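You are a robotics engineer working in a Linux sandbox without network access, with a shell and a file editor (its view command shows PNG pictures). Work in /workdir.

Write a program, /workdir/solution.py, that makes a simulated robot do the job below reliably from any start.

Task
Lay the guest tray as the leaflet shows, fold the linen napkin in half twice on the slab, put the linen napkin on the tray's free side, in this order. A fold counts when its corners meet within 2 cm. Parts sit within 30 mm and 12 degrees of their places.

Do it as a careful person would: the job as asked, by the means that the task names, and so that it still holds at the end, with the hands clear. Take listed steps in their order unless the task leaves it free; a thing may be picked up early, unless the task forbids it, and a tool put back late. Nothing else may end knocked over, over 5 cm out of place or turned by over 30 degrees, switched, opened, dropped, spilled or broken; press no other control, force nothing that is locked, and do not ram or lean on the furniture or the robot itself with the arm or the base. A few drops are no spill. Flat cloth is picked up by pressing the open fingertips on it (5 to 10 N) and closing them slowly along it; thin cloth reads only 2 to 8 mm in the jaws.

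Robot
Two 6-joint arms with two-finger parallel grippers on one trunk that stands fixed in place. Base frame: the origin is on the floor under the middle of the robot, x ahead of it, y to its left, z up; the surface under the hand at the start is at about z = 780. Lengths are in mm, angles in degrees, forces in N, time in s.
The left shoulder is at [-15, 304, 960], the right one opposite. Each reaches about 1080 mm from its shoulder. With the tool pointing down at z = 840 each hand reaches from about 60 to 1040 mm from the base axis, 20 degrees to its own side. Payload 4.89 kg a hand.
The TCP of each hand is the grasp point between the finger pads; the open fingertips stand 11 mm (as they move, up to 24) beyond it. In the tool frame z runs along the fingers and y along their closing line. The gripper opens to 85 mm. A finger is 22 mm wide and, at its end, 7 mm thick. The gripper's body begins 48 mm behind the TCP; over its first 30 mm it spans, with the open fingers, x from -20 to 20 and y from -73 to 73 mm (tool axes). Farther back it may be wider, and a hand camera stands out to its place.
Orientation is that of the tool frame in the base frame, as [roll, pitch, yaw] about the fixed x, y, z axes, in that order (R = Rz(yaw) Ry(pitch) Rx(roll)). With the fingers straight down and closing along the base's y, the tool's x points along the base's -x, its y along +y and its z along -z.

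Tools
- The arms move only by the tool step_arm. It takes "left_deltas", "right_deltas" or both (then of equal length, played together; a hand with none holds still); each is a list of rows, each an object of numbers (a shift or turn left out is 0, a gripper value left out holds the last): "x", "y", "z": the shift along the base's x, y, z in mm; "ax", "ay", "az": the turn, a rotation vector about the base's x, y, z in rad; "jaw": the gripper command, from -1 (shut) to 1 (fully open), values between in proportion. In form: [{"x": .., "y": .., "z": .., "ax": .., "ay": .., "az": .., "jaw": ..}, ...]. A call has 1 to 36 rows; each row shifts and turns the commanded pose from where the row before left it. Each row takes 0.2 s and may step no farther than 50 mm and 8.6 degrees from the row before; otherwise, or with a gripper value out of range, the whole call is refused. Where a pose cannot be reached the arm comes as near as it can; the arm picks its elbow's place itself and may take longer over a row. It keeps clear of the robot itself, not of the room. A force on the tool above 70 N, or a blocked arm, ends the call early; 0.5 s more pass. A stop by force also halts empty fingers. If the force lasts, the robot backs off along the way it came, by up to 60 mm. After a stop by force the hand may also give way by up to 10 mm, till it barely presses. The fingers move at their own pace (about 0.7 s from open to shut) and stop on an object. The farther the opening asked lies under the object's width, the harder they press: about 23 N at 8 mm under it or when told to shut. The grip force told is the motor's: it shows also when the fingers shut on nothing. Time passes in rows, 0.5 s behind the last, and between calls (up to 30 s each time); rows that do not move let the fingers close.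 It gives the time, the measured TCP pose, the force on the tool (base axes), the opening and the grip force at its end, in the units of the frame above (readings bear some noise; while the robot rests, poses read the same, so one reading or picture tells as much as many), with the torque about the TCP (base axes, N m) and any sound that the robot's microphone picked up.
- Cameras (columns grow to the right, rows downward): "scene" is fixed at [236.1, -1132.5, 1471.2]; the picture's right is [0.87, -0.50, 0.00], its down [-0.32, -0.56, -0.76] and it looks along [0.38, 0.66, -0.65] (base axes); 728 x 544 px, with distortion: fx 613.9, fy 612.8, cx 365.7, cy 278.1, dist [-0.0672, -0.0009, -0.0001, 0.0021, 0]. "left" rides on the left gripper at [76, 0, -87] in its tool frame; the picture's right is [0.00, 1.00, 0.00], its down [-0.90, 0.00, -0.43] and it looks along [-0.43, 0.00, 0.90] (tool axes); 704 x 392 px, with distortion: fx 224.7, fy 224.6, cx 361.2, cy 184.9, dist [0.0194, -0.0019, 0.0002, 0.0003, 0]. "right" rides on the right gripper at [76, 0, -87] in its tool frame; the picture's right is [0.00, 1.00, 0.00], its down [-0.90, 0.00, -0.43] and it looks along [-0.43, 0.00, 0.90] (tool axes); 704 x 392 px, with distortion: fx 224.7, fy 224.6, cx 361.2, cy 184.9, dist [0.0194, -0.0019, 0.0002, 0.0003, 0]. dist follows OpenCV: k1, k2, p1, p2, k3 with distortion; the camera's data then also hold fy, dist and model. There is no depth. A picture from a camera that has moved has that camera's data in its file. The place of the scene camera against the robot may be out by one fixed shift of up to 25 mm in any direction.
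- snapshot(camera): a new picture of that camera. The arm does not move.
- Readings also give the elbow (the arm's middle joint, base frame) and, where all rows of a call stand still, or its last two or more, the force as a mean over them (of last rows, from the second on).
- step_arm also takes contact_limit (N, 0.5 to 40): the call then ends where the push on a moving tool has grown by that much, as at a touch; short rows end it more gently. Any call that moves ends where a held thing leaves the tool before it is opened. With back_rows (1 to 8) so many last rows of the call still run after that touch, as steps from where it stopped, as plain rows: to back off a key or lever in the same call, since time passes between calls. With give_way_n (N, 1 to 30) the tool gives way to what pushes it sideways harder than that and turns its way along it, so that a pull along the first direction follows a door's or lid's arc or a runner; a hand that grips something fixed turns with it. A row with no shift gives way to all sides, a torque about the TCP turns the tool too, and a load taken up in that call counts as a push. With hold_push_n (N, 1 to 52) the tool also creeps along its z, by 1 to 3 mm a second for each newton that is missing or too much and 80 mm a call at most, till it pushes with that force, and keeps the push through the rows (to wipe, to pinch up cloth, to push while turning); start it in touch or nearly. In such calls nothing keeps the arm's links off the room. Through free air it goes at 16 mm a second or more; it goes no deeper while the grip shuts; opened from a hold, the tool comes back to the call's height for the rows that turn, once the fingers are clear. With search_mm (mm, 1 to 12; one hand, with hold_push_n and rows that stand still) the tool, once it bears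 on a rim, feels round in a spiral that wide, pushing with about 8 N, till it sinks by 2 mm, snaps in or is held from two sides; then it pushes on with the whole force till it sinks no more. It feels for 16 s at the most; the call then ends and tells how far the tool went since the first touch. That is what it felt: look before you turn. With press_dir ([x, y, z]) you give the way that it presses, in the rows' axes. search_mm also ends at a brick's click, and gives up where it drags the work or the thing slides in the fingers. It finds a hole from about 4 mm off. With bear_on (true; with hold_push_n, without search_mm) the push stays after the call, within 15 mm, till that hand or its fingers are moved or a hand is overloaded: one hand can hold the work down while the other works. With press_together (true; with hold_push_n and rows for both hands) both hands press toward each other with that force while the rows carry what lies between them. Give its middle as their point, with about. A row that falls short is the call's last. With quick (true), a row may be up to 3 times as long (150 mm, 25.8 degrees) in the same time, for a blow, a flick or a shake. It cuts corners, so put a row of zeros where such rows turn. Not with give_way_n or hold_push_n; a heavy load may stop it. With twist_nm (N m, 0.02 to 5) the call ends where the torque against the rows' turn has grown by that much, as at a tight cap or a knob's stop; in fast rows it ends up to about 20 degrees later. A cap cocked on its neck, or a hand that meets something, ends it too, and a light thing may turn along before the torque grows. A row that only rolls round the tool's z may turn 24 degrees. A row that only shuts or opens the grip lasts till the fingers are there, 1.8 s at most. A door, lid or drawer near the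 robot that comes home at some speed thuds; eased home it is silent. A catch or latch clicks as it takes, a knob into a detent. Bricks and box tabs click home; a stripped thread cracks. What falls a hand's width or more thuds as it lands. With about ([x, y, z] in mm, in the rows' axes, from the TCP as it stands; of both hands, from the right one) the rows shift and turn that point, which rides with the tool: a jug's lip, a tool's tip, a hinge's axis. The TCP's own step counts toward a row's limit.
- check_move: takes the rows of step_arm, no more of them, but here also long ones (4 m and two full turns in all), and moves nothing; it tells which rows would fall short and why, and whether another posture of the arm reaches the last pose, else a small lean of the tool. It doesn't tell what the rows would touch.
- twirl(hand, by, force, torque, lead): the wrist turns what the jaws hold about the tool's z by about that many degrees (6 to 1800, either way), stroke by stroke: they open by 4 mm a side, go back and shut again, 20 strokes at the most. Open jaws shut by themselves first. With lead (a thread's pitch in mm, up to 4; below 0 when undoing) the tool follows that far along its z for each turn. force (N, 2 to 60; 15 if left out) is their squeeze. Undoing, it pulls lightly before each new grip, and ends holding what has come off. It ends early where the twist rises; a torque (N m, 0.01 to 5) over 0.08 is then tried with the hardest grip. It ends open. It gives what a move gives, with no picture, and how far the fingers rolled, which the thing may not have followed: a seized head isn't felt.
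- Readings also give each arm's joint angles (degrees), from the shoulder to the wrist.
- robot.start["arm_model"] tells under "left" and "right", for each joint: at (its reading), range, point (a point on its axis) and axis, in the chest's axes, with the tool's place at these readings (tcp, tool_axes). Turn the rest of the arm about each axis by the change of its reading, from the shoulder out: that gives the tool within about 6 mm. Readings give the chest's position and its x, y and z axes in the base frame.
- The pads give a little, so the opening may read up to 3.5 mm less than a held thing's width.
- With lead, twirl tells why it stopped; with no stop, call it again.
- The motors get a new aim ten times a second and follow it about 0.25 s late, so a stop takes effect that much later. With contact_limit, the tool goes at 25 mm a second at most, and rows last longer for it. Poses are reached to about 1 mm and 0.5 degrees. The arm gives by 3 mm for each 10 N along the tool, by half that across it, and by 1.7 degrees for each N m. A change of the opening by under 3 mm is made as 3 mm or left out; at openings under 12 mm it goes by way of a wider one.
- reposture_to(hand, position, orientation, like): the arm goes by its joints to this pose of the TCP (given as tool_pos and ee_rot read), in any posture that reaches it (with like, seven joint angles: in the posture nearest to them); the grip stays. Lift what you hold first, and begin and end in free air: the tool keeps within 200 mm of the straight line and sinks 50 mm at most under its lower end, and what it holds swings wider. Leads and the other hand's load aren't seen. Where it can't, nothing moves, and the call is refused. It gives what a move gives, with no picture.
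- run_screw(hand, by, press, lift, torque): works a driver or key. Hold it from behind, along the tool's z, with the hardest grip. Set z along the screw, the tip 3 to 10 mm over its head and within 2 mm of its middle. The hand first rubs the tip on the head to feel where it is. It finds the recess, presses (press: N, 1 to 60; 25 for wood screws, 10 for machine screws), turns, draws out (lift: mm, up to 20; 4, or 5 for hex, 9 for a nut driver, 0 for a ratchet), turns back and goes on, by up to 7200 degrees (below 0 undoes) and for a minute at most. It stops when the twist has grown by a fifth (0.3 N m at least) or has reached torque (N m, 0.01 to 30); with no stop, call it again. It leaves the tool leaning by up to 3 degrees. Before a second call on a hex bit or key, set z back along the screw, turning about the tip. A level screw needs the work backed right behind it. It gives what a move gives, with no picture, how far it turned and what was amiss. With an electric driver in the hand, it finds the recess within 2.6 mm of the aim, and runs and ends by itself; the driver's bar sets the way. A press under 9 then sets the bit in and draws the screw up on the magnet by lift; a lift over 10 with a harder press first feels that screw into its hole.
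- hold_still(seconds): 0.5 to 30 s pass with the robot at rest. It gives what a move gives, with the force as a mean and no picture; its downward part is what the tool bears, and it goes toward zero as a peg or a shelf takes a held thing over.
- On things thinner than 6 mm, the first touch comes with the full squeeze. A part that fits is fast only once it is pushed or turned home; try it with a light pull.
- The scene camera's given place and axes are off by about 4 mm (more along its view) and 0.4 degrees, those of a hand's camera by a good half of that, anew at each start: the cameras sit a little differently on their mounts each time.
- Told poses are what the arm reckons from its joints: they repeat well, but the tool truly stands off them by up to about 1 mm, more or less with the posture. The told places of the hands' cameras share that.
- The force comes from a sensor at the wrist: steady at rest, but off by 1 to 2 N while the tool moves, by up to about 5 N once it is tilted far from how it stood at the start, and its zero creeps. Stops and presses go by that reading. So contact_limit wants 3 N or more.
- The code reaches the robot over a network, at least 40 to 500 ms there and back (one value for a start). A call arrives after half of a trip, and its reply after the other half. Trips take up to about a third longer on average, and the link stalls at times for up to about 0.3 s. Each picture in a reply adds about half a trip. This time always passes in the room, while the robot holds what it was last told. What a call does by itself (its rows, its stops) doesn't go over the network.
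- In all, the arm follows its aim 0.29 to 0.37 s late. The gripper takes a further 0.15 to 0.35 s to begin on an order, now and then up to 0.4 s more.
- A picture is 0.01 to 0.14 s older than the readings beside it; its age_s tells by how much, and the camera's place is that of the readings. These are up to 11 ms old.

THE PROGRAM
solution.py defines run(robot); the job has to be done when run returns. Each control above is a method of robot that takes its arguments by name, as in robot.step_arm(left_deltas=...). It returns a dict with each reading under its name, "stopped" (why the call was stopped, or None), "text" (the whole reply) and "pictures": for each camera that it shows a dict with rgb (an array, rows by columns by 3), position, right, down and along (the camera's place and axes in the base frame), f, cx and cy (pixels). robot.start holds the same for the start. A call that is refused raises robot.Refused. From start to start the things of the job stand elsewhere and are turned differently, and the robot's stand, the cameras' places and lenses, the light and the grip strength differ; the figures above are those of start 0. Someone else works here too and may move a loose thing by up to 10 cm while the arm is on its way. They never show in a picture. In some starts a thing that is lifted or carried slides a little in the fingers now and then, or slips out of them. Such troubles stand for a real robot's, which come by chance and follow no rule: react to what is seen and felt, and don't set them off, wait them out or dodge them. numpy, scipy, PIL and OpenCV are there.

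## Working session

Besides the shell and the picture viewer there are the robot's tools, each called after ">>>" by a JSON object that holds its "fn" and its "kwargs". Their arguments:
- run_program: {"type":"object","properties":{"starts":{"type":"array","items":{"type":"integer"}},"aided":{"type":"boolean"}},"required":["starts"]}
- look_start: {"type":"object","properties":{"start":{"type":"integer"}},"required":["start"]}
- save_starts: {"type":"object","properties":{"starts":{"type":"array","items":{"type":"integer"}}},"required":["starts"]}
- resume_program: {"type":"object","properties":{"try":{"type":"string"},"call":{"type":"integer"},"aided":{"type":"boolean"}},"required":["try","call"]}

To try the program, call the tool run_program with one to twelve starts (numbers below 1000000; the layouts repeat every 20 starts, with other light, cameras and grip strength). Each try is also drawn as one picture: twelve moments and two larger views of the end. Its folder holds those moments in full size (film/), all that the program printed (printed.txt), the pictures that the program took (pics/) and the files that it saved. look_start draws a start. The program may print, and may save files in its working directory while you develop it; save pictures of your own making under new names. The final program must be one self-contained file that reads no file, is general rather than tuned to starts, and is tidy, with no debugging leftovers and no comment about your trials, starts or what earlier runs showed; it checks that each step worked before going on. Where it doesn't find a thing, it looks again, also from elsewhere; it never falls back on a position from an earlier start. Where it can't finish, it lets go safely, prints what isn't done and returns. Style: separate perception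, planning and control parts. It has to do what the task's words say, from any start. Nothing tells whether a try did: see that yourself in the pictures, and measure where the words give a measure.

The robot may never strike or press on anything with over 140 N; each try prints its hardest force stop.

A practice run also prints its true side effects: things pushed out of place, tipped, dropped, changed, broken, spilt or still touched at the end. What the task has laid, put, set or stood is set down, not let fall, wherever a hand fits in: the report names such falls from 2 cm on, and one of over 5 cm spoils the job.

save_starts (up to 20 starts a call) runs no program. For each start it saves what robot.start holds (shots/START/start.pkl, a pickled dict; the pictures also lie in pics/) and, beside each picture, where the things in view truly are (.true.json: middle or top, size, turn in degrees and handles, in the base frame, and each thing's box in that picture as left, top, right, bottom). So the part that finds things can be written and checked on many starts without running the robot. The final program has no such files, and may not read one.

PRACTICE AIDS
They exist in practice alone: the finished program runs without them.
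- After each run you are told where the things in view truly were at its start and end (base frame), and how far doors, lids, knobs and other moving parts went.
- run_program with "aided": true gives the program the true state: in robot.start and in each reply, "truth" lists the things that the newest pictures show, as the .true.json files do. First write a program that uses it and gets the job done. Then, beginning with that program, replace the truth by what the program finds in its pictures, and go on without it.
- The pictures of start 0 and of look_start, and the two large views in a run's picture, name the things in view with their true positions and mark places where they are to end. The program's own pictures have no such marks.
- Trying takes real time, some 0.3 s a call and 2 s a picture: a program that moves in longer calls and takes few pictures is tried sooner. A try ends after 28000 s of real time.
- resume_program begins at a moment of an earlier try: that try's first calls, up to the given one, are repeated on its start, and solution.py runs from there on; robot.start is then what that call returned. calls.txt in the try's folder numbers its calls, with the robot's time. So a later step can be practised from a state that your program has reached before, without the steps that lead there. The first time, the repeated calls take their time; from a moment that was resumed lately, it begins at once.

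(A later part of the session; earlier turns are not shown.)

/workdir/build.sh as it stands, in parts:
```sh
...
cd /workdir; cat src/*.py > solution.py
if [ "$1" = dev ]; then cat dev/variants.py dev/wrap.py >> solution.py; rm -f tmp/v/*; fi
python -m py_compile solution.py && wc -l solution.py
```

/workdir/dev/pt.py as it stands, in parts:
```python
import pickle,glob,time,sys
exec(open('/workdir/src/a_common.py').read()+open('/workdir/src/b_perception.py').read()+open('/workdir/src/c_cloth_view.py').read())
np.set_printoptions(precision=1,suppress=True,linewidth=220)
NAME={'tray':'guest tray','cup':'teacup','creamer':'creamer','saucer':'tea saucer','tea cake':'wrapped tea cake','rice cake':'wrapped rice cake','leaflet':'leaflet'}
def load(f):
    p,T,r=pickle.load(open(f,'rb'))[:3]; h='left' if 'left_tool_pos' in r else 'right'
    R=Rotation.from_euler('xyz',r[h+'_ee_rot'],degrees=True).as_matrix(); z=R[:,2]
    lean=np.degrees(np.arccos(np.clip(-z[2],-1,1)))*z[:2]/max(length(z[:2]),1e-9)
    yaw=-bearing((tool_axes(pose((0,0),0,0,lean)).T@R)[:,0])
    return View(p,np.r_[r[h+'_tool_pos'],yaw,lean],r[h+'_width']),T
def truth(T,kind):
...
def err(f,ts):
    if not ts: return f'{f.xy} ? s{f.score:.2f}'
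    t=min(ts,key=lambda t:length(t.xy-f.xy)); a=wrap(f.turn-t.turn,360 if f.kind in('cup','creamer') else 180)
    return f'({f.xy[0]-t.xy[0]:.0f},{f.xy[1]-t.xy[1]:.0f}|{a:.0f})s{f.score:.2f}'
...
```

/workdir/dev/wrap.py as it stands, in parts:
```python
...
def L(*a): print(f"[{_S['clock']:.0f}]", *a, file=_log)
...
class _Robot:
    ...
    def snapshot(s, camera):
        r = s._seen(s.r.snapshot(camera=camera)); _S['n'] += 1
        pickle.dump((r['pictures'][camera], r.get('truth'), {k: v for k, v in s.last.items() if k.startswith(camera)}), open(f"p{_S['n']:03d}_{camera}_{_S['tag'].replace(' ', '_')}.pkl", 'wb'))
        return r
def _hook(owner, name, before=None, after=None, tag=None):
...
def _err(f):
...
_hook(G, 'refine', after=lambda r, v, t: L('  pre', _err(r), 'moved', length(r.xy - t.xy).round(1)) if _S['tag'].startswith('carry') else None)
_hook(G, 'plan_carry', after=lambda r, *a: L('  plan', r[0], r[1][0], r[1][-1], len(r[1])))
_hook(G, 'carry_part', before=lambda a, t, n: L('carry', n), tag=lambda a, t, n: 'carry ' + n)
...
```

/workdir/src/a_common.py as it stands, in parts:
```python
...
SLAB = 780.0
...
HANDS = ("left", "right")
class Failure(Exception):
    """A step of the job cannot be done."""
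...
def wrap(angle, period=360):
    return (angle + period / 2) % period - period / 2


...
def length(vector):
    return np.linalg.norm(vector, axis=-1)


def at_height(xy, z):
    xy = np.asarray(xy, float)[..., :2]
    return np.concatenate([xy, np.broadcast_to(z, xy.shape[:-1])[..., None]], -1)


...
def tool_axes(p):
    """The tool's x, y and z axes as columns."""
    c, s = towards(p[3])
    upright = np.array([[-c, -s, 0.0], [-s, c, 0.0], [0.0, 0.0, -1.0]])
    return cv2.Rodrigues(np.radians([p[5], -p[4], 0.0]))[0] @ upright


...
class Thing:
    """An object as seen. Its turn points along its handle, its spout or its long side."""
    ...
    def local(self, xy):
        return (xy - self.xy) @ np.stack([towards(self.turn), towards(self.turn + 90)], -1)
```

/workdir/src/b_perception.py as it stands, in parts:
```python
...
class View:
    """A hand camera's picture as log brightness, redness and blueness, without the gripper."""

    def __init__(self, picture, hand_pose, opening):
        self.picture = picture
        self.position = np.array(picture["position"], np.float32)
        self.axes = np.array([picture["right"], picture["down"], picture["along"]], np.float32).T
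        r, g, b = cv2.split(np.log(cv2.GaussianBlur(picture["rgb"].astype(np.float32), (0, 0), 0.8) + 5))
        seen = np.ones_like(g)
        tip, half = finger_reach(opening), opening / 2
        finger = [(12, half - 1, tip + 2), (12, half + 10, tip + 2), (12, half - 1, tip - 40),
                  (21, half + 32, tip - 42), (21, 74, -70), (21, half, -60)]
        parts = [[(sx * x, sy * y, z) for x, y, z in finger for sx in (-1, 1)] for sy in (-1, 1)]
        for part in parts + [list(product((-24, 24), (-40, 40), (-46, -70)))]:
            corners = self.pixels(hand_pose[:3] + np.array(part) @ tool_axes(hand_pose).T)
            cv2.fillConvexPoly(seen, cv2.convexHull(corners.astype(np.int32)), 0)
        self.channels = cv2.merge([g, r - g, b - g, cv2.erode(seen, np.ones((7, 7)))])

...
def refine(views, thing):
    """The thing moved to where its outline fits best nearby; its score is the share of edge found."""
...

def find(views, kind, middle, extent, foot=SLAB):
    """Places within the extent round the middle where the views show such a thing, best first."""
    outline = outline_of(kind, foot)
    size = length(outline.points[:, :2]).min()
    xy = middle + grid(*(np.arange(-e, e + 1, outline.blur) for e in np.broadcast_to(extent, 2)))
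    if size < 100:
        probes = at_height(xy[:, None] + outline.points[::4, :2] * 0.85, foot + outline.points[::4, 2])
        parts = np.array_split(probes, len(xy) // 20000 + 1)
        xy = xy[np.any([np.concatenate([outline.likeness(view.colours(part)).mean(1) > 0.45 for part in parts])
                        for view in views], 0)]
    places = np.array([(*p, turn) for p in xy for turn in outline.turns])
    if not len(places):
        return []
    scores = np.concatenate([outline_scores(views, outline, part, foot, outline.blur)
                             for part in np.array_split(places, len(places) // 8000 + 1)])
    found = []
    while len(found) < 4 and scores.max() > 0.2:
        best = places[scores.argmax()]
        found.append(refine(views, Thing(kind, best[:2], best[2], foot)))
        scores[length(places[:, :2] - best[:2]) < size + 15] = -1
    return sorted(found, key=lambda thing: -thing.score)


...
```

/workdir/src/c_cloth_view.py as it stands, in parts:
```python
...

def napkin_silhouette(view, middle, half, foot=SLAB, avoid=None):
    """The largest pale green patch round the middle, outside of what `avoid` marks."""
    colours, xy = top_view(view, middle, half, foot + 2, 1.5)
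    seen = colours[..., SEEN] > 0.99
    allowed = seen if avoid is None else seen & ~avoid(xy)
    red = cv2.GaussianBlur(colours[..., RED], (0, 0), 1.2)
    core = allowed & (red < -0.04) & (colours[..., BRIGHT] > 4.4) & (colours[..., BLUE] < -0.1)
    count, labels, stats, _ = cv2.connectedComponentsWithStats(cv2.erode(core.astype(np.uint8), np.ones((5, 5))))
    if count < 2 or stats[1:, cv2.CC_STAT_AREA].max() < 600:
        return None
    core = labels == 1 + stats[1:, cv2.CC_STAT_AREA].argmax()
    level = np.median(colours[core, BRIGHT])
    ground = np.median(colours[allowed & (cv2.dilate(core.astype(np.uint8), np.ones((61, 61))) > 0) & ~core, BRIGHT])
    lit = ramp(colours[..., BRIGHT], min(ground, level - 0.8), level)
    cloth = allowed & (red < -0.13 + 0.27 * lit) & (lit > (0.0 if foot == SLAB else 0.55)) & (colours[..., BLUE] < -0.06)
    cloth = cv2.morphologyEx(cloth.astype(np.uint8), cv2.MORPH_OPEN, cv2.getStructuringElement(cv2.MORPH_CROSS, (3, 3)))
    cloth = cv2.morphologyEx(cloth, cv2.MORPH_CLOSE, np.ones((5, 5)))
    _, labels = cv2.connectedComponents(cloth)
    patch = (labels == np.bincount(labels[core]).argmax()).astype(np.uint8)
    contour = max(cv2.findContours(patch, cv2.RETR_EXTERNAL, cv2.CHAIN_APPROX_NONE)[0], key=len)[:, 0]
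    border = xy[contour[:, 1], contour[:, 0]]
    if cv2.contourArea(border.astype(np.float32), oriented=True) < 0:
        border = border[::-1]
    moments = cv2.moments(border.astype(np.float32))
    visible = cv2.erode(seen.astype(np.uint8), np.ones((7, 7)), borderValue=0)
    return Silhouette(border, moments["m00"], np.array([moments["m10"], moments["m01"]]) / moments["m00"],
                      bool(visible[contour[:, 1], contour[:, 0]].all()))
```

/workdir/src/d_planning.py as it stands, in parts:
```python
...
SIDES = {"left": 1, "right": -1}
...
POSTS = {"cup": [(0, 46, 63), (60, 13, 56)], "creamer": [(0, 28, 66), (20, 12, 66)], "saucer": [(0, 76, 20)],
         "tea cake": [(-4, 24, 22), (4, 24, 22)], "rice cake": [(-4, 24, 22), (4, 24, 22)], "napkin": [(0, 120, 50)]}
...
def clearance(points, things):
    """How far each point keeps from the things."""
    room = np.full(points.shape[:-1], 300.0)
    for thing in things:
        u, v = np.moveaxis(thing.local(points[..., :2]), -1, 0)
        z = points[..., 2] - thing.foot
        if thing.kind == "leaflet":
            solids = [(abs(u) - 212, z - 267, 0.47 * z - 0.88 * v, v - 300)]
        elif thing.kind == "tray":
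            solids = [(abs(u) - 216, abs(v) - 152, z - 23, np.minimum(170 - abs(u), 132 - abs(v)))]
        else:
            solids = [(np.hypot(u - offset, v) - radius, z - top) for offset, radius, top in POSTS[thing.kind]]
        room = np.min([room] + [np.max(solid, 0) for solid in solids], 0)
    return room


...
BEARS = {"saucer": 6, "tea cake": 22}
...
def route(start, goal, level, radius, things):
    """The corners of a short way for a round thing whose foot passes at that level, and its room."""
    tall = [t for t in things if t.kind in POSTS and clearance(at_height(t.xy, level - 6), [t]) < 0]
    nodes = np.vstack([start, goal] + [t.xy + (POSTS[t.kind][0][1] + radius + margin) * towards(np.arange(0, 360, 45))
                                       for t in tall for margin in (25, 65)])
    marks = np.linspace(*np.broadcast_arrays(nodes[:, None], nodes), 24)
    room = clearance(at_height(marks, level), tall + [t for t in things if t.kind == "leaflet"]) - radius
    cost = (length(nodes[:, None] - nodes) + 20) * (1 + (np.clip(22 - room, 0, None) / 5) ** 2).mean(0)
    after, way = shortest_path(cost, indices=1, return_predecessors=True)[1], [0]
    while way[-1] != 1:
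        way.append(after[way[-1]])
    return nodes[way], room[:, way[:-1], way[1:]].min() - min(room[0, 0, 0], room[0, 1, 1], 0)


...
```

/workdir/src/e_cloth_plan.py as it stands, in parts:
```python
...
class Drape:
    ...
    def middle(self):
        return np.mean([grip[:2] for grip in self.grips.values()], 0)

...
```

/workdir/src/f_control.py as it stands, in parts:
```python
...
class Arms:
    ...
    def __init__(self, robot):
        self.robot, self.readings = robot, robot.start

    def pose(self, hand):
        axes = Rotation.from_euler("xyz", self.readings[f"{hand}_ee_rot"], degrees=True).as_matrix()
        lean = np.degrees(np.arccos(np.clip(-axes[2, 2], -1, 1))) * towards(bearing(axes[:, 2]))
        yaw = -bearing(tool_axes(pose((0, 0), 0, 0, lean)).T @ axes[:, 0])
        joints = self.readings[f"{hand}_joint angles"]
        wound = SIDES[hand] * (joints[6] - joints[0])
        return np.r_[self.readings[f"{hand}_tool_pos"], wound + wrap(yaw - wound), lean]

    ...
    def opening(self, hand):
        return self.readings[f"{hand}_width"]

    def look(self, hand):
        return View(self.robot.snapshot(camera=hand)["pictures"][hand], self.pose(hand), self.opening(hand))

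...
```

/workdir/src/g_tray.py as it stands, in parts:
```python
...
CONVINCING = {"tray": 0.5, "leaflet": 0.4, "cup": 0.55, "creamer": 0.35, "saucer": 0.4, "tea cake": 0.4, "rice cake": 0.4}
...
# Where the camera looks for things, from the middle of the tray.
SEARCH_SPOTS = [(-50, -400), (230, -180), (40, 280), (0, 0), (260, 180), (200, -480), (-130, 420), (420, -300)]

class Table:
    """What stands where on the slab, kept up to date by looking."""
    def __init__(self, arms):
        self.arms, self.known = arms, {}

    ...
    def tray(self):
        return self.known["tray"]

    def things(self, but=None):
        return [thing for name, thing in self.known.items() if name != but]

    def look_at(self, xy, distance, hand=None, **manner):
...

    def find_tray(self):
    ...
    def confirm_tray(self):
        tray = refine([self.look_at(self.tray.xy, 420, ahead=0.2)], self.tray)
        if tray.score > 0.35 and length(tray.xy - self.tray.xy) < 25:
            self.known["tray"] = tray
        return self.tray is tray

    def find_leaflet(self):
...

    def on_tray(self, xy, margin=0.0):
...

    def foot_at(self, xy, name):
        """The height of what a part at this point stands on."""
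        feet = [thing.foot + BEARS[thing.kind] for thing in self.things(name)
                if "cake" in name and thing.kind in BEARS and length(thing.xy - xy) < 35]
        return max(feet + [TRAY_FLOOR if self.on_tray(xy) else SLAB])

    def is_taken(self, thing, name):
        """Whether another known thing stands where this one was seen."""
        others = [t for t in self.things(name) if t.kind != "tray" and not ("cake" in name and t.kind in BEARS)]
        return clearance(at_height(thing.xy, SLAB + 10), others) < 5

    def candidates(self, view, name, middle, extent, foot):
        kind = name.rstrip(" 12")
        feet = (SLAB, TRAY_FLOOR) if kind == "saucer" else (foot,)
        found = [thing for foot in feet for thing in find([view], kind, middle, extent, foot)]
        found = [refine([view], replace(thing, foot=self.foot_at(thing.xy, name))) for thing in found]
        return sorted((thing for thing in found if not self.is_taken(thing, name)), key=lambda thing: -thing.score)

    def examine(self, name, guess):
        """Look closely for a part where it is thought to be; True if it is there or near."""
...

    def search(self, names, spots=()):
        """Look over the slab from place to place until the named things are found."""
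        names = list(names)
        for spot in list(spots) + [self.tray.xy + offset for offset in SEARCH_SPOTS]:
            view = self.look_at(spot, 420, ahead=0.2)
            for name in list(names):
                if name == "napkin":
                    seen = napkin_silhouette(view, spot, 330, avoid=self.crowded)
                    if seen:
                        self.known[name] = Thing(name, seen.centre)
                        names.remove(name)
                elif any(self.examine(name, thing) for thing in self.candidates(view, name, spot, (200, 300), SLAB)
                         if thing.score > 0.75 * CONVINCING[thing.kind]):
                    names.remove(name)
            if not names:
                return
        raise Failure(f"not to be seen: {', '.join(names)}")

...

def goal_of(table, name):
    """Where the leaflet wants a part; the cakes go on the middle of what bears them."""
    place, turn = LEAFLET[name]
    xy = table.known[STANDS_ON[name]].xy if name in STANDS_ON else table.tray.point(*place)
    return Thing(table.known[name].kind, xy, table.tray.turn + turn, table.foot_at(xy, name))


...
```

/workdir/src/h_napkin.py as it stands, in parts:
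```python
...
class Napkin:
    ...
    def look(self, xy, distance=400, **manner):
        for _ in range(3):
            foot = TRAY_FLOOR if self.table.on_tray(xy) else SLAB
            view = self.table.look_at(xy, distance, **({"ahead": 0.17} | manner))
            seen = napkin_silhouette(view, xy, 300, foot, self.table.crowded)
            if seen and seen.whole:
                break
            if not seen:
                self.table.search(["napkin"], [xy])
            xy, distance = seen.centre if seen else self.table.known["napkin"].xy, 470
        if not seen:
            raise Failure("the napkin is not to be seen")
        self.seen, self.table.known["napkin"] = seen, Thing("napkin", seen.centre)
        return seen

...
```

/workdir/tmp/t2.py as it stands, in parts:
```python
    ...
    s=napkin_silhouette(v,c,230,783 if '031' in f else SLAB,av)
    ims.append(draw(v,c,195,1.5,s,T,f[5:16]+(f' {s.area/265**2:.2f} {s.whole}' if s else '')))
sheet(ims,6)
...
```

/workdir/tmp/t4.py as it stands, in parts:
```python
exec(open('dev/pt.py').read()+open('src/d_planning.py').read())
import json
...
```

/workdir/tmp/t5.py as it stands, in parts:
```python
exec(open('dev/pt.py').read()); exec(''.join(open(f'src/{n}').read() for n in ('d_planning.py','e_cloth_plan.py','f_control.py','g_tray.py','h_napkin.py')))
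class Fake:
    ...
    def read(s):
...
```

View /workdir/runs/042_start41/film.png

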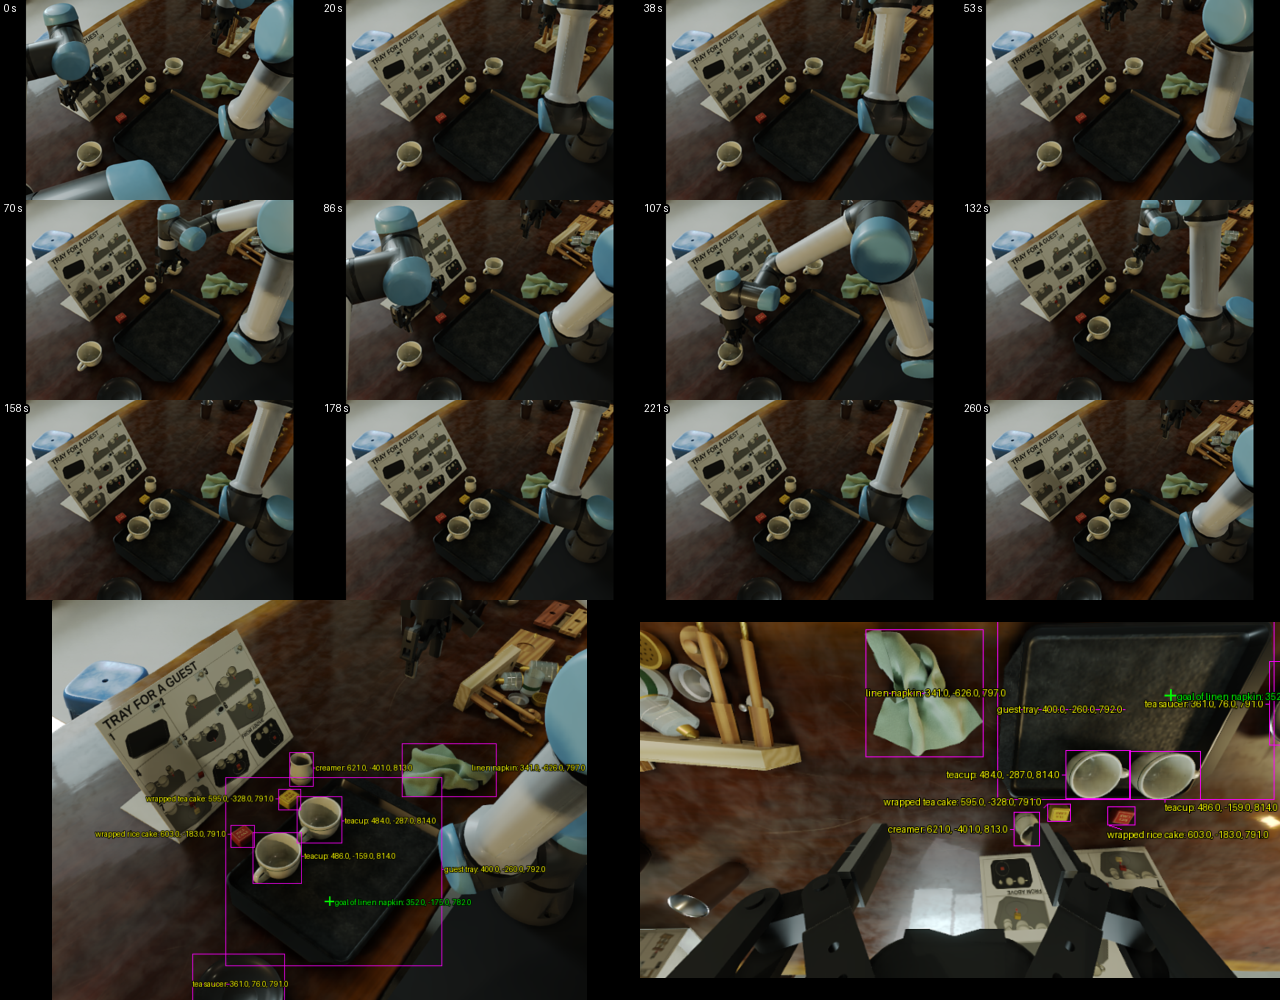

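```bash
cd /workdir && for s in 40 48 49 43; do echo "== $s"; grep -A9 -m1 "carry creamer" runs/042_start$s/log.txt | cut -c1-170; grep -m1 "examine creamer True" runs/042_start$s/log.txt| cut -c1-170; done; grep -h "examine creamer True" -m1 runs/042*/log.txt | cut -c1-120; grep -h -E "STOPPED|TEXT|transit|  off" runs/042*/log.txt | cut -c1-170 | head -30; python - <<'E'
exec(open('/workdir/dev/pt.py').read())
seen={}
for d in sorted(glob.glob('/workdir/runs/040*')):
    fs=sorted(glob.glob(d+'/p*.pkl')); tr=truth(load(fs[3])[1],'tray')[0]; tr.turn=wrap(tr.turn+90,180)-90
    for f in fs:
        for t in load(f)[1]:
            if 'centre' in t and t['name'] not in NAME.values():
                seen.setdefault(t['name'],[]).append(np.r_[tr.local(np.array(t['centre'][:2])),t.get('foot_top_z',[0,0])[1]])
for k,v in seen.items(): print(k,np.min(v,0),np.max(v,0))
E
```

```text
== 40
[131] carry creamer
[131]   plan right [  558.6 -1152.4   828.     26.8     0.      0. ] [ 686.6 -524.2  831.    50.7    0.     0. ] 30
[137]   pre [  561.6 -1153.9] 139 s0.07 err [-226.4 -671.9] -141 tilt 83 moved 3.4
[139] examine creamer True [  560.4 -1154.2] 160 s0.53 err [-227.6 -672.2] -120 tilt 83
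[145] tray True [ 595.8 -399.1] -89 s0.67 err [0.8 0.9] -0 tilt 0
[145] carry creamer
[145]   plan right [  560.4 -1154.2   828.     30.3     0.      0. ] [ 686.1 -524.2  831.    50.6    0.     0. ] 30
[150]   pre [  557.4 -1153.9] 132 s0.07 err [-230.6 -671.9] -148 tilt 83 moved 3.0
[152] examine creamer True [  560.7 -1154.4] 161 s0.51 err [-227.3 -672.4] -119 tilt 83
[158] tray True [ 596.5 -398.6] -89 s0.71 err [1.5 1.4] -0 tilt 0
[38] examine creamer True [  558.6 -1152.4] 157 s0.52 err [-247.4 -608.4] -25 tilt 0
== 48
[148] carry creamer
[148]   plan right [  486.7 -1115.4   828.    -52.9     0.      0. ] [ 688.4 -538.1  831.   -50.4    0.     0. ] 31
[154]   pre [  485.3 -1118.1] 170 s0.54 err [-317.7 -604.1] 33 tilt 83 moved 3.1
[157]     guarded True [[-0.5, 0.3, 0.6]] [72.4]
[166] examine creamer True [  496.3 -1135.8] 139 s0.50 err [-306.7 -621.8] 2 tilt 83
[173] tray True [ 600.4 -411.7] -90 s0.66 err [-2.6 -2.7] -0 tilt 0
[173] carry creamer
[173]   plan right [  496.3 -1135.8   828.    -90.7     0.      0. ] [ 688.7 -538.2  831.   -50.3    0.     0. ] 31
[178]   pre [  498.6 -1136.6] 137 s0.09 err [-304.4 -622.6] -0 tilt 83 moved 2.4
[182] examine creamer True [  498.5 -1139.4] 159 s0.50 err [-304.5 -625.4] 22 tilt 83
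[45] examine creamer True [  486.7 -1115.4] 177 s0.54 err [-324.3 -543.4] -2 tilt 0
== 49
[168] carry creamer
[168]   plan right [  441.3 -1021.1   828.    -49.      0.      0. ] [ 619.5 -436.9  831.   -51.2    0.     0. ] 30
[174]   pre [  434.5 -1018.4] 181 s0.05 err [-301.5 -546.4] 2 tilt 0 moved 7.4
[180] examine creamer True [  442.1 -1022.9] 175 s0.52 err [-293.9 -550.9] -4 tilt 0
[187] tray True [ 533.3 -309.2] -91 s0.66 err [-2.7 -0.2] -0 tilt 0
[187] carry creamer
[187]   plan right [  442.1 -1022.9   828.    -55.5     0.      0. ] [ 619.6 -437.1  831.   -51.2    0.     0. ] 30
[193]   pre [  445.3 -1030.8] 166 s0.18 err [-290.7 -558.8] -13 tilt 0 moved 8.5
[199] examine creamer True [  442.  -1023.1] 175 s0.53 err [-294.  -551.1] -4 tilt 0
[205] tray True [ 532.9 -309.4] -91 s0.69 err [-3.1 -0.4] -0 tilt 0
[42] examine creamer True [  441.3 -1021.1] 181 s0.54 err [-294.7 -548.1] 1 tilt 0
== 43
[133] carry creamer
[133]   plan right [ 394.5 -920.6  828.   -53.9    0.     0. ] [ 586.7 -336.5  831.   -50.1    0.     0. ] 29
[138]   pre [ 396.8 -930.2] 168 s0.18 err [-327.2 -593.2] -30 tilt 0 moved 9.9
[143] examine creamer True [ 395.5 -923.7] 177 s0.54 err [-328.5 -586.7] -21 tilt 0
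[149] tray True [ 497.2 -210.1] -90 s0.69 err [-2.8 -0.1] -0 tilt 0
[149] carry creamer
[149]   plan right [ 395.5 -923.7  828.    46.8    0.     0. ] [ 585.6 -336.6  831.    49.7    0.     0. ] 29
[154]   pre [ 406.5 -914.7] 161 s0.09 err [-317.5 -577.7] -37 tilt 0 moved 14.2
[159] examine creamer True [ 395.2 -923.6] 181 s0.54 err [-328.8 -586.6] -17 tilt 0
[164] tray True [ 498. -210.] -90 s0.73 err [-2. -0.] -0 tilt 0
[43] examine creamer True [ 394.5 -920.6] 176 s0.56 err [-329.5 -583.6] -22 tilt 0
[38] examine creamer True [  558.6 -1152.4] 157 s0.52 err [-247.4 -608.4] -25 tilt 0
[47] examine creamer True [ 325.9 -999.1] 150 s0.51 err [-295.1 -598.1] -38 tilt 0
[40] examine creamer True [  345.2 -1072.6] 175 s0.52 err [-344.8 -590.6] 14 tilt 0
[43] examine creamer True [ 394.5 -920.6] 176 s0.56 err [-329.5 -583.6] -22 tilt 0
[41] examine creamer True [  557.5 -1060.7] 157 s0.56 err [-249.5 -595.7] -26 tilt 0
[51] examine creamer True [  459.2 -1113.2] 184 s0.49 err [-326.8 -609.2] 11 tilt 0
[23] examine creamer True [  461.5 -1009.3] 145 s0.59 err [-225.5 -629.3] -19 tilt 0
[34] examine creamer True [ 444.6 -971.6] 180 s0.54 err [-310.4 -590.6] 20 tilt 0
[45] examine creamer True [  486.7 -1115.4] 177 s0.54 err [-324.3 -543.4] -2 tilt 0
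[42] examine creamer True [  441.3 -1021.1] 181 s0.54 err [-294.7 -548.1] 1 tilt 0
[35] examine creamer True [  437.7 -1122.1] 299 s0.49 err [-346.3 -550.1] 120 tilt 0
[35] examine creamer True [ 395.1 -972.3] 182 s0.54 err [-328.9 -554.3] -1 tilt 0
[20]     off 3.2 True {'right': [-1.6, -2.0, -1.9, -0.3, 0.1, 0.9], 'left': [-0.2, -0.1, 0.2, -0.0, 0.1, -0.2]}
[36]     off 4.3 True {'right': [1.5, 2.7, 3.0, 0.2, -0.0, -0.9], 'left': [0.1, 0.1, -0.2, 0.0, -0.0, 0.0]}
[42]     off 4.4 True {'right': [-3.1, -2.4, -2.1, -0.4, 0.3, 1.1], 'left': [-0.1, -0.1, 0.0, 0.0, -0.0, 0.0]}
[45]     off 7.6 True {'right': [0.8, 1.9, 7.3, -0.4, 0.5, -2.2], 'left': [-0.3, 0.0, 0.4, 0.0, 0.1, 0.0]}
[51]     off 8.5 False {'right': [-0.0, -2.9, -8.0, 0.2, -0.5, 2.3], 'left': [0.5, -0.8, 0.6, -0.0, -0.4, 0.2]}
[19]     off 22.0 False {'right': [-0.0, -0.4, 22.0, -0.8, 0.7, -4.9], 'left': [-0.4, 0.5, 0.4, 0.1, -0.2, 0.2]}
[21] STOPPED stopped in row 3 (right hand): the force on the tool passed its limit at 76 N (the readings are from after the stop); the commanded pose is now the me
[21]     off 21.5 False {'right': [2.4, -4.0, 21.0, -0.8, 1.0, -6.3], 'left': [0.2, -1.9, 0.5, 0.1, -0.1, 0.1]}
[27]     off 3.3 True {'right': [0.8, 2.4, 2.1, 0.4, 0.1, -1.3], 'left': [0.1, 0.1, -0.1, 0.0, 0.0, -0.0]}
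[32]     off 3.2 True {'right': [-0.9, -2.0, -2.3, -0.3, 0.2, 0.9], 'left': [0.4, -0.3, 0.0, 0.0, 0.0, -0.0]}
linen napkin [ 366.  -111.2    0. ] [449.  15.   0.]
tower post [ 629.3   66.  1005. ] [ 706.  113. 1005.]
filter stone [660. -42. 818.] [682.4   3.  818. ]
tank lid [ 705.  -129.9  812. ] [728.9 -82.  812. ]
leaf chamber [754.2  71.6 864. ] [776. 113. 864.]
steel funnel [750.  -38.3 807. ] [763.   -2.9 807. ]
large cup [-819.5  119.8  849. ] [-790.9  229.7  849. ]
parts block [745.6  88.  814. ] [745.6  88.  814. ]
```

```bash
cd /workdir && python - <<'E'
s=open('src/d_planning.py').read()
s=s.replace('''        else:
            solids = [(np.hypot''','''        elif thing.kind == "surroundings":
            solids = [(565 - u, z - 320), (u + 745, z - 110), (560 - v, z - 110)]
        else:
            solids = [(np.hypot''')
s=s.replace('tall + [t for t in things if t.kind == "leaflet"])','tall + [t for t in things if t.kind in ("leaflet", "surroundings")])')
open('src/d_planning.py','w').write(s)
s=open('src/b_perception.py').read()
s=s.replace('def __init__(self, picture, hand_pose, opening):','def __init__(self, picture, hand_pose, opening, offset=(0, 0, 0)):')
s=s.replace('self.position = np.array(picture["position"], np.float32)','self.position = np.float32(picture["position"] - tool_axes(hand_pose) @ offset)')
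open('src/b_perception.py','w').write(s)
s=open('src/f_control.py').read()
s=s.replace('self.robot, self.readings = robot, robot.start\n','self.robot, self.readings = robot, robot.start\n        self.camera_offsets = {hand: np.zeros(3) for hand in HANDS}\n')
s=s.replace('''        return View(self.robot.snapshot(camera=hand)["pictures"][hand], self.pose(hand), self.opening(hand))''','''        picture = self.robot.snapshot(camera=hand)["pictures"][hand]
        return View(picture, self.pose(hand), self.opening(hand), self.camera_offsets[hand])''')
open('src/f_control.py','w').write(s)
s=open('src/g_tray.py').read()
s=s.replace('SEARCH_SPOTS = [(-50, -400), (230, -180), (40, 280), (0, 0), (260, 180), (200, -480), (-130, 420), (420, -300)]','SEARCH_SPOTS = ([(40, 280), (230, -180), (-40, -360)], [(0, 0), (260, 220), (-110, 400), (380, -330)])')
s=s.replace('self.arms, self.known = arms, {}','self.arms, self.known, self.overviews = arms, {}, {}')
s=s.replace('''            self.known["tray"] = tray
''','''            self.known["tray"], self.known["surroundings"] = tray, replace(tray, kind="surroundings")
''')
s=s.replace('''        found = [thing for foot in feet for thing in find([view], kind, middle, extent, foot)]
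''','''        found = [thing for foot in feet for thing in find([view], kind, middle, extent, foot, self.is_slab)]
''')
i=s.index('    def search('); j=s.index('def goal_of')
s=s[:i]+'''    def overview(self, spot):
        key = tuple(np.round(spot))
        if key not in self.overviews:
            self.overviews[key] = self.look_at(spot, 430, ahead=0.2)
        return self.overviews[key]

    def search(self, name, *spots):
        """Look over the slab from more and more places until the thing is found."""
        self.known.pop(name, None)
        for group in [spots] + [self.tray.xy + offsets for offsets in SEARCH_SPOTS]:
            if name == "napkin":
                found = [napkin_silhouette(self.overview(spot), spot, 300, allowed=self.is_slab) for spot in group]
                if any(found):
                    self.known[name] = Thing(name, max(filter(None, found), key=lambda seen: seen.area).centre)
                    return
                continue
            found = [thing for spot in group for thing in self.candidates(self.overview(spot), name, spot, (200, 260), SLAB)]
            for thing in sorted(found, key=lambda thing: -thing.score)[:3]:
                if thing.score > 0.7 * CONVINCING[thing.kind] and self.examine(name, thing):
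                    return
        raise Failure(f"the {name} is not to be seen")

    def locate(self, name, *spots):
        self.overviews.clear()
        if not any(self.examine(name, replace(self.known[name], xy=spot, foot=self.foot_at(spot, name))) for spot in spots):
            self.search(name, *spots)

    def calibrate(self, hand, thing):
        """See a thing from two opposite sides: half the difference is the camera's offset on its mount."""
        first, second = (refine([self.look_at(thing.xy, 240, hand, yaw=yaw * SIDES[hand])], thing) for yaw in (90, -90))
        if min(first.score, second.score) > 0.5:
            self.arms.camera_offsets[hand] += at_height(second.xy - first.xy, 0.0) / 2 @ tool_axes(self.arms.pose(hand))
        return replace(thing, xy=(first.xy + second.xy) / 2)

    def survey(self):
        self.find_tray()
        self.find_leaflet()
        self.search("napkin")
        self.search("saucer")
        for hand in HANDS:
            self.known["saucer"] = self.calibrate(hand, self.known["saucer"])
        for name in ("cup 1", "cup 2", "creamer", "tea cake", "rice cake"):
            self.search(name)
        cups = sorted((self.known["cup 1"], self.known["cup 2"]), key=lambda cup: self.tray.local(cup.xy)[0])
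        self.known["cup 1"], self.known["cup 2"] = cups


'''+s[j:]
s=s.replace('''    def foot_at(''','''    def is_slab(self, xy):
        """Whether points lie on the stretch of slab round the tray, where the job's things can be."""
        bounds = [thing for thing in self.things() if thing.kind in ("leaflet", "surroundings")]
        return (clearance(at_height(xy, SLAB + 10), bounds) > 8) & (xy[..., 0] > self.tray.xy[0] - 260)

    def foot_at(''')
s=s.replace('''        others = [t for t in self.things(name) if t.kind != "tray" and not ("cake" in name and t.kind in BEARS)]''','''        others = [t for t in self.things(name) if t.kind in POSTS and not ("cake" in name and t.kind in BEARS)]''')
s=s.replace('''        found = [refine([view], replace(thing, foot=self.foot_at(thing.xy, name))) for thing in found]''','''        found = [refine([view], replace(thing, foot=self.foot_at(thing.xy, name))) for thing in found
                 if kind != "saucer" or self.on_tray(thing.xy) == (thing.foot > SLAB)]''')
open('src/g_tray.py','w').write(s)
s=open('src/b_perception.py').read()
s=s.replace('def find(views, kind, middle, extent, foot=SLAB):','def find(views, kind, middle, extent, foot=SLAB, allowed=None):')
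s=s.replace('''    if size < 100:
        probes''','''    xy = xy if allowed is None else xy[allowed(xy)]
    if size < 100 and len(xy):
        probes''')
open('src/b_perception.py','w').write(s)
s=open('src/c_cloth_view.py').read()
s=s.replace('foot=SLAB, avoid=None):','foot=SLAB, allowed=None):').replace('"""The largest pale green patch round the middle, outside of what `avoid` marks."""','"""The largest pale green patch round the middle."""').replace('allowed = seen if avoid is None else seen & ~avoid(xy)','allowed = seen if allowed is None else seen & allowed(xy)')
open('src/c_cloth_view.py','w').write(s)
s=open('src/h_napkin.py').read()
s=s.replace('self.table.crowded','self.table.is_slab').replace('self.table.search(["napkin"], [xy])','self.table.overviews.clear()\n                self.table.search("napkin", xy)')
open('src/h_napkin.py','w').write(s)
s=open('dev/wrap.py').read()
s=s.replace("_hook(G, 'plan_carry'","_hook(Table, 'calibrate', after=lambda r, s, h, t: L('calibrated', h, s.arms.camera_offsets[h], _err(r)))\n_hook(G, 'plan_carry'")
open('dev/wrap.py','w').write(s)
E
cat > tmp/t6.py <<'E'
exec(open('dev/pt.py').read()); exec(''.join(open(f'src/{n}').read() for n in ('d_planning.py','e_cloth_plan.py','f_control.py','g_tray.py','h_napkin.py')))
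for d in sorted(glob.glob('runs/042*')):
    fs=sorted(glob.glob(d+'/p*search.pkl')); V=[load(f) for f in fs]; V=[(v,T) for v,T in V if v.position[2]>1180][:3]
    T=sum([t for v,t in V],[]); tb=Table(None); tr=tb.known['tray']=truth(T,'tray')[0]; tb.known['surroundings']=replace(tr,kind='surroundings'); tb.known['leaflet']=truth(load(glob.glob(d+'/p*leaflet.pkl')[0])[1],'leaflet')[0]
    t0=time.time(); out=[]
    spots=[v.position[:2]+(84,0) for v,_ in V]
    s=max(filter(None,[napkin_silhouette(v,p,300,allowed=tb.is_slab) for (v,_),p in zip(V,spots)]),key=lambda s:s.area); tb.known['napkin']=Thing('napkin',s.centre); out.append(f'{s.area/265**2:.2f}')
    for n in ('saucer','cup 1','cup 2','creamer','tea cake','rice cake'):
        c=sorted([t for (v,_),p in zip(V,spots) for t in tb.candidates(v,n,p,(200,260),SLAB)],key=lambda t:-t.score)
        ts=truth(T,c[0].kind); tb.known[n]=c[0]
        f=[t.score for t in c if min(length(t.xy-q.xy) for q in ts)>25]
        out.append(err(c[0],ts)+f' f{max(f+[0]):.2f}')
    print(d[-2:],' '.join(out),round(time.time()-t0,1))
E
python tmp/t6.py
```

```text
40 0.27 (2,-1|5)s0.95 f0.39 (2,1|-13)s0.88 f0.19 (-1,1|-131)s0.74 f0.19 (0,-1|9)s0.71 f0.56 (1,-1|1)s0.86 f0.00 (0,-0|1)s0.98 f0.38 3.3
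41 0.36 (-3,1|-50)s0.92 f0.43 (0,-5|-80)s0.84 f0.16 (-7,3|-100)s0.73 f0.16 (-2,-7|3)s0.69 f0.50 (0,-6|1)s0.90 f0.00 (-0,-4|-5)s0.66 f0.26 2.5
42 0.27 (4,-1|-86)s0.95 f0.46 (2,-1|34)s0.85 f0.28 (2,-2|29)s0.78 f0.28 (2,-3|9)s0.67 f0.27 (3,-2|-0)s0.93 f0.00 (4,-2|-1)s0.98 f0.28 2.6
43 0.35 (-1,-2|-88)s0.91 f0.39 (-2,-2|175)s0.86 f0.26 (-1,4|20)s0.76 f0.26 (-3,-2|5)s0.69 f0.39 (-1,-1|0)s0.91 f0.00 (-1,-1|-2)s0.85 f0.42 2.4
44 0.33 (-4,-3|-76)s0.94 f0.42 (-3,-3|90)s0.85 f0.23 (-3,-6|98)s0.82 f0.23 (-4,-3|6)s0.67 f0.32 (-5,-3|-1)s0.90 f0.00 (-4,1|-1)s0.75 f0.38 2.2
45 0.28 (3,-1|-66)s1.01 f0.45 (1,0|115)s0.81 f0.16 (0,-3|-2)s0.79 f0.16 (0,-2|5)s0.70 f0.56 (2,-2|0)s0.93 f0.00 (3,-2|-0)s0.74 f0.37 2.3
46 0.29 (0,-1|80)s1.08 f0.45 (1,-6|-93)s0.88 f0.22 (-3,-0|5)s0.80 f0.22 (0,-2|6)s0.68 f0.32 (2,-0|0)s0.92 f0.00 (2,1|-1)s0.96 f0.39 2.8
47 0.27 (3,-3|14)s1.08 f0.41 (0,-1|148)s0.86 f0.15 (0,-2|-16)s0.83 f0.15 (-1,-3|-5)s0.61 f0.34 (0,-1|-0)s0.85 f0.00 (0,0|-2)s0.82 f0.00 2.9
48 0.34 (-1,-3|-28)s1.03 f0.39 (-5,-2|-82)s0.76 f0.29 (-3,-0|11)s0.72 f0.29 (-2,-3|0)s0.73 f0.40 (-2,-3|-0)s0.94 f0.00 (-1,-2|-1)s0.86 f0.42 3.0
49 0.25 (-3,-2|-83)s1.00 f0.41 (-3,2|172)s0.85 f0.36 (-7,-0|-36)s0.71 f0.36 (-3,0|3)s0.78 f0.31 (-2,-0|-1)s0.93 f0.00 (-2,3|88)s0.65 f0.27 2.7
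50 0.35 (-1,0|89)s0.94 f0.45 (-3,2|163)s0.87 f0.20 (-2,1|-8)s0.84 f0.20 (-4,1|1)s0.69 f0.31 (-1,0|-1)s0.91 f0.00 (-1,1|-1)s0.95 f0.38 2.4
51 0.31 (-1,-2|7)s0.96 f0.47 (1,-0|-174)s0.81 f0.16 (-1,-1|-74)s0.80 f0.16 (-1,-1|1)s0.65 f0.27 (0,1|-1)s0.67 f0.00 (3,-1|-1)s0.97 f0.27 2.7
```

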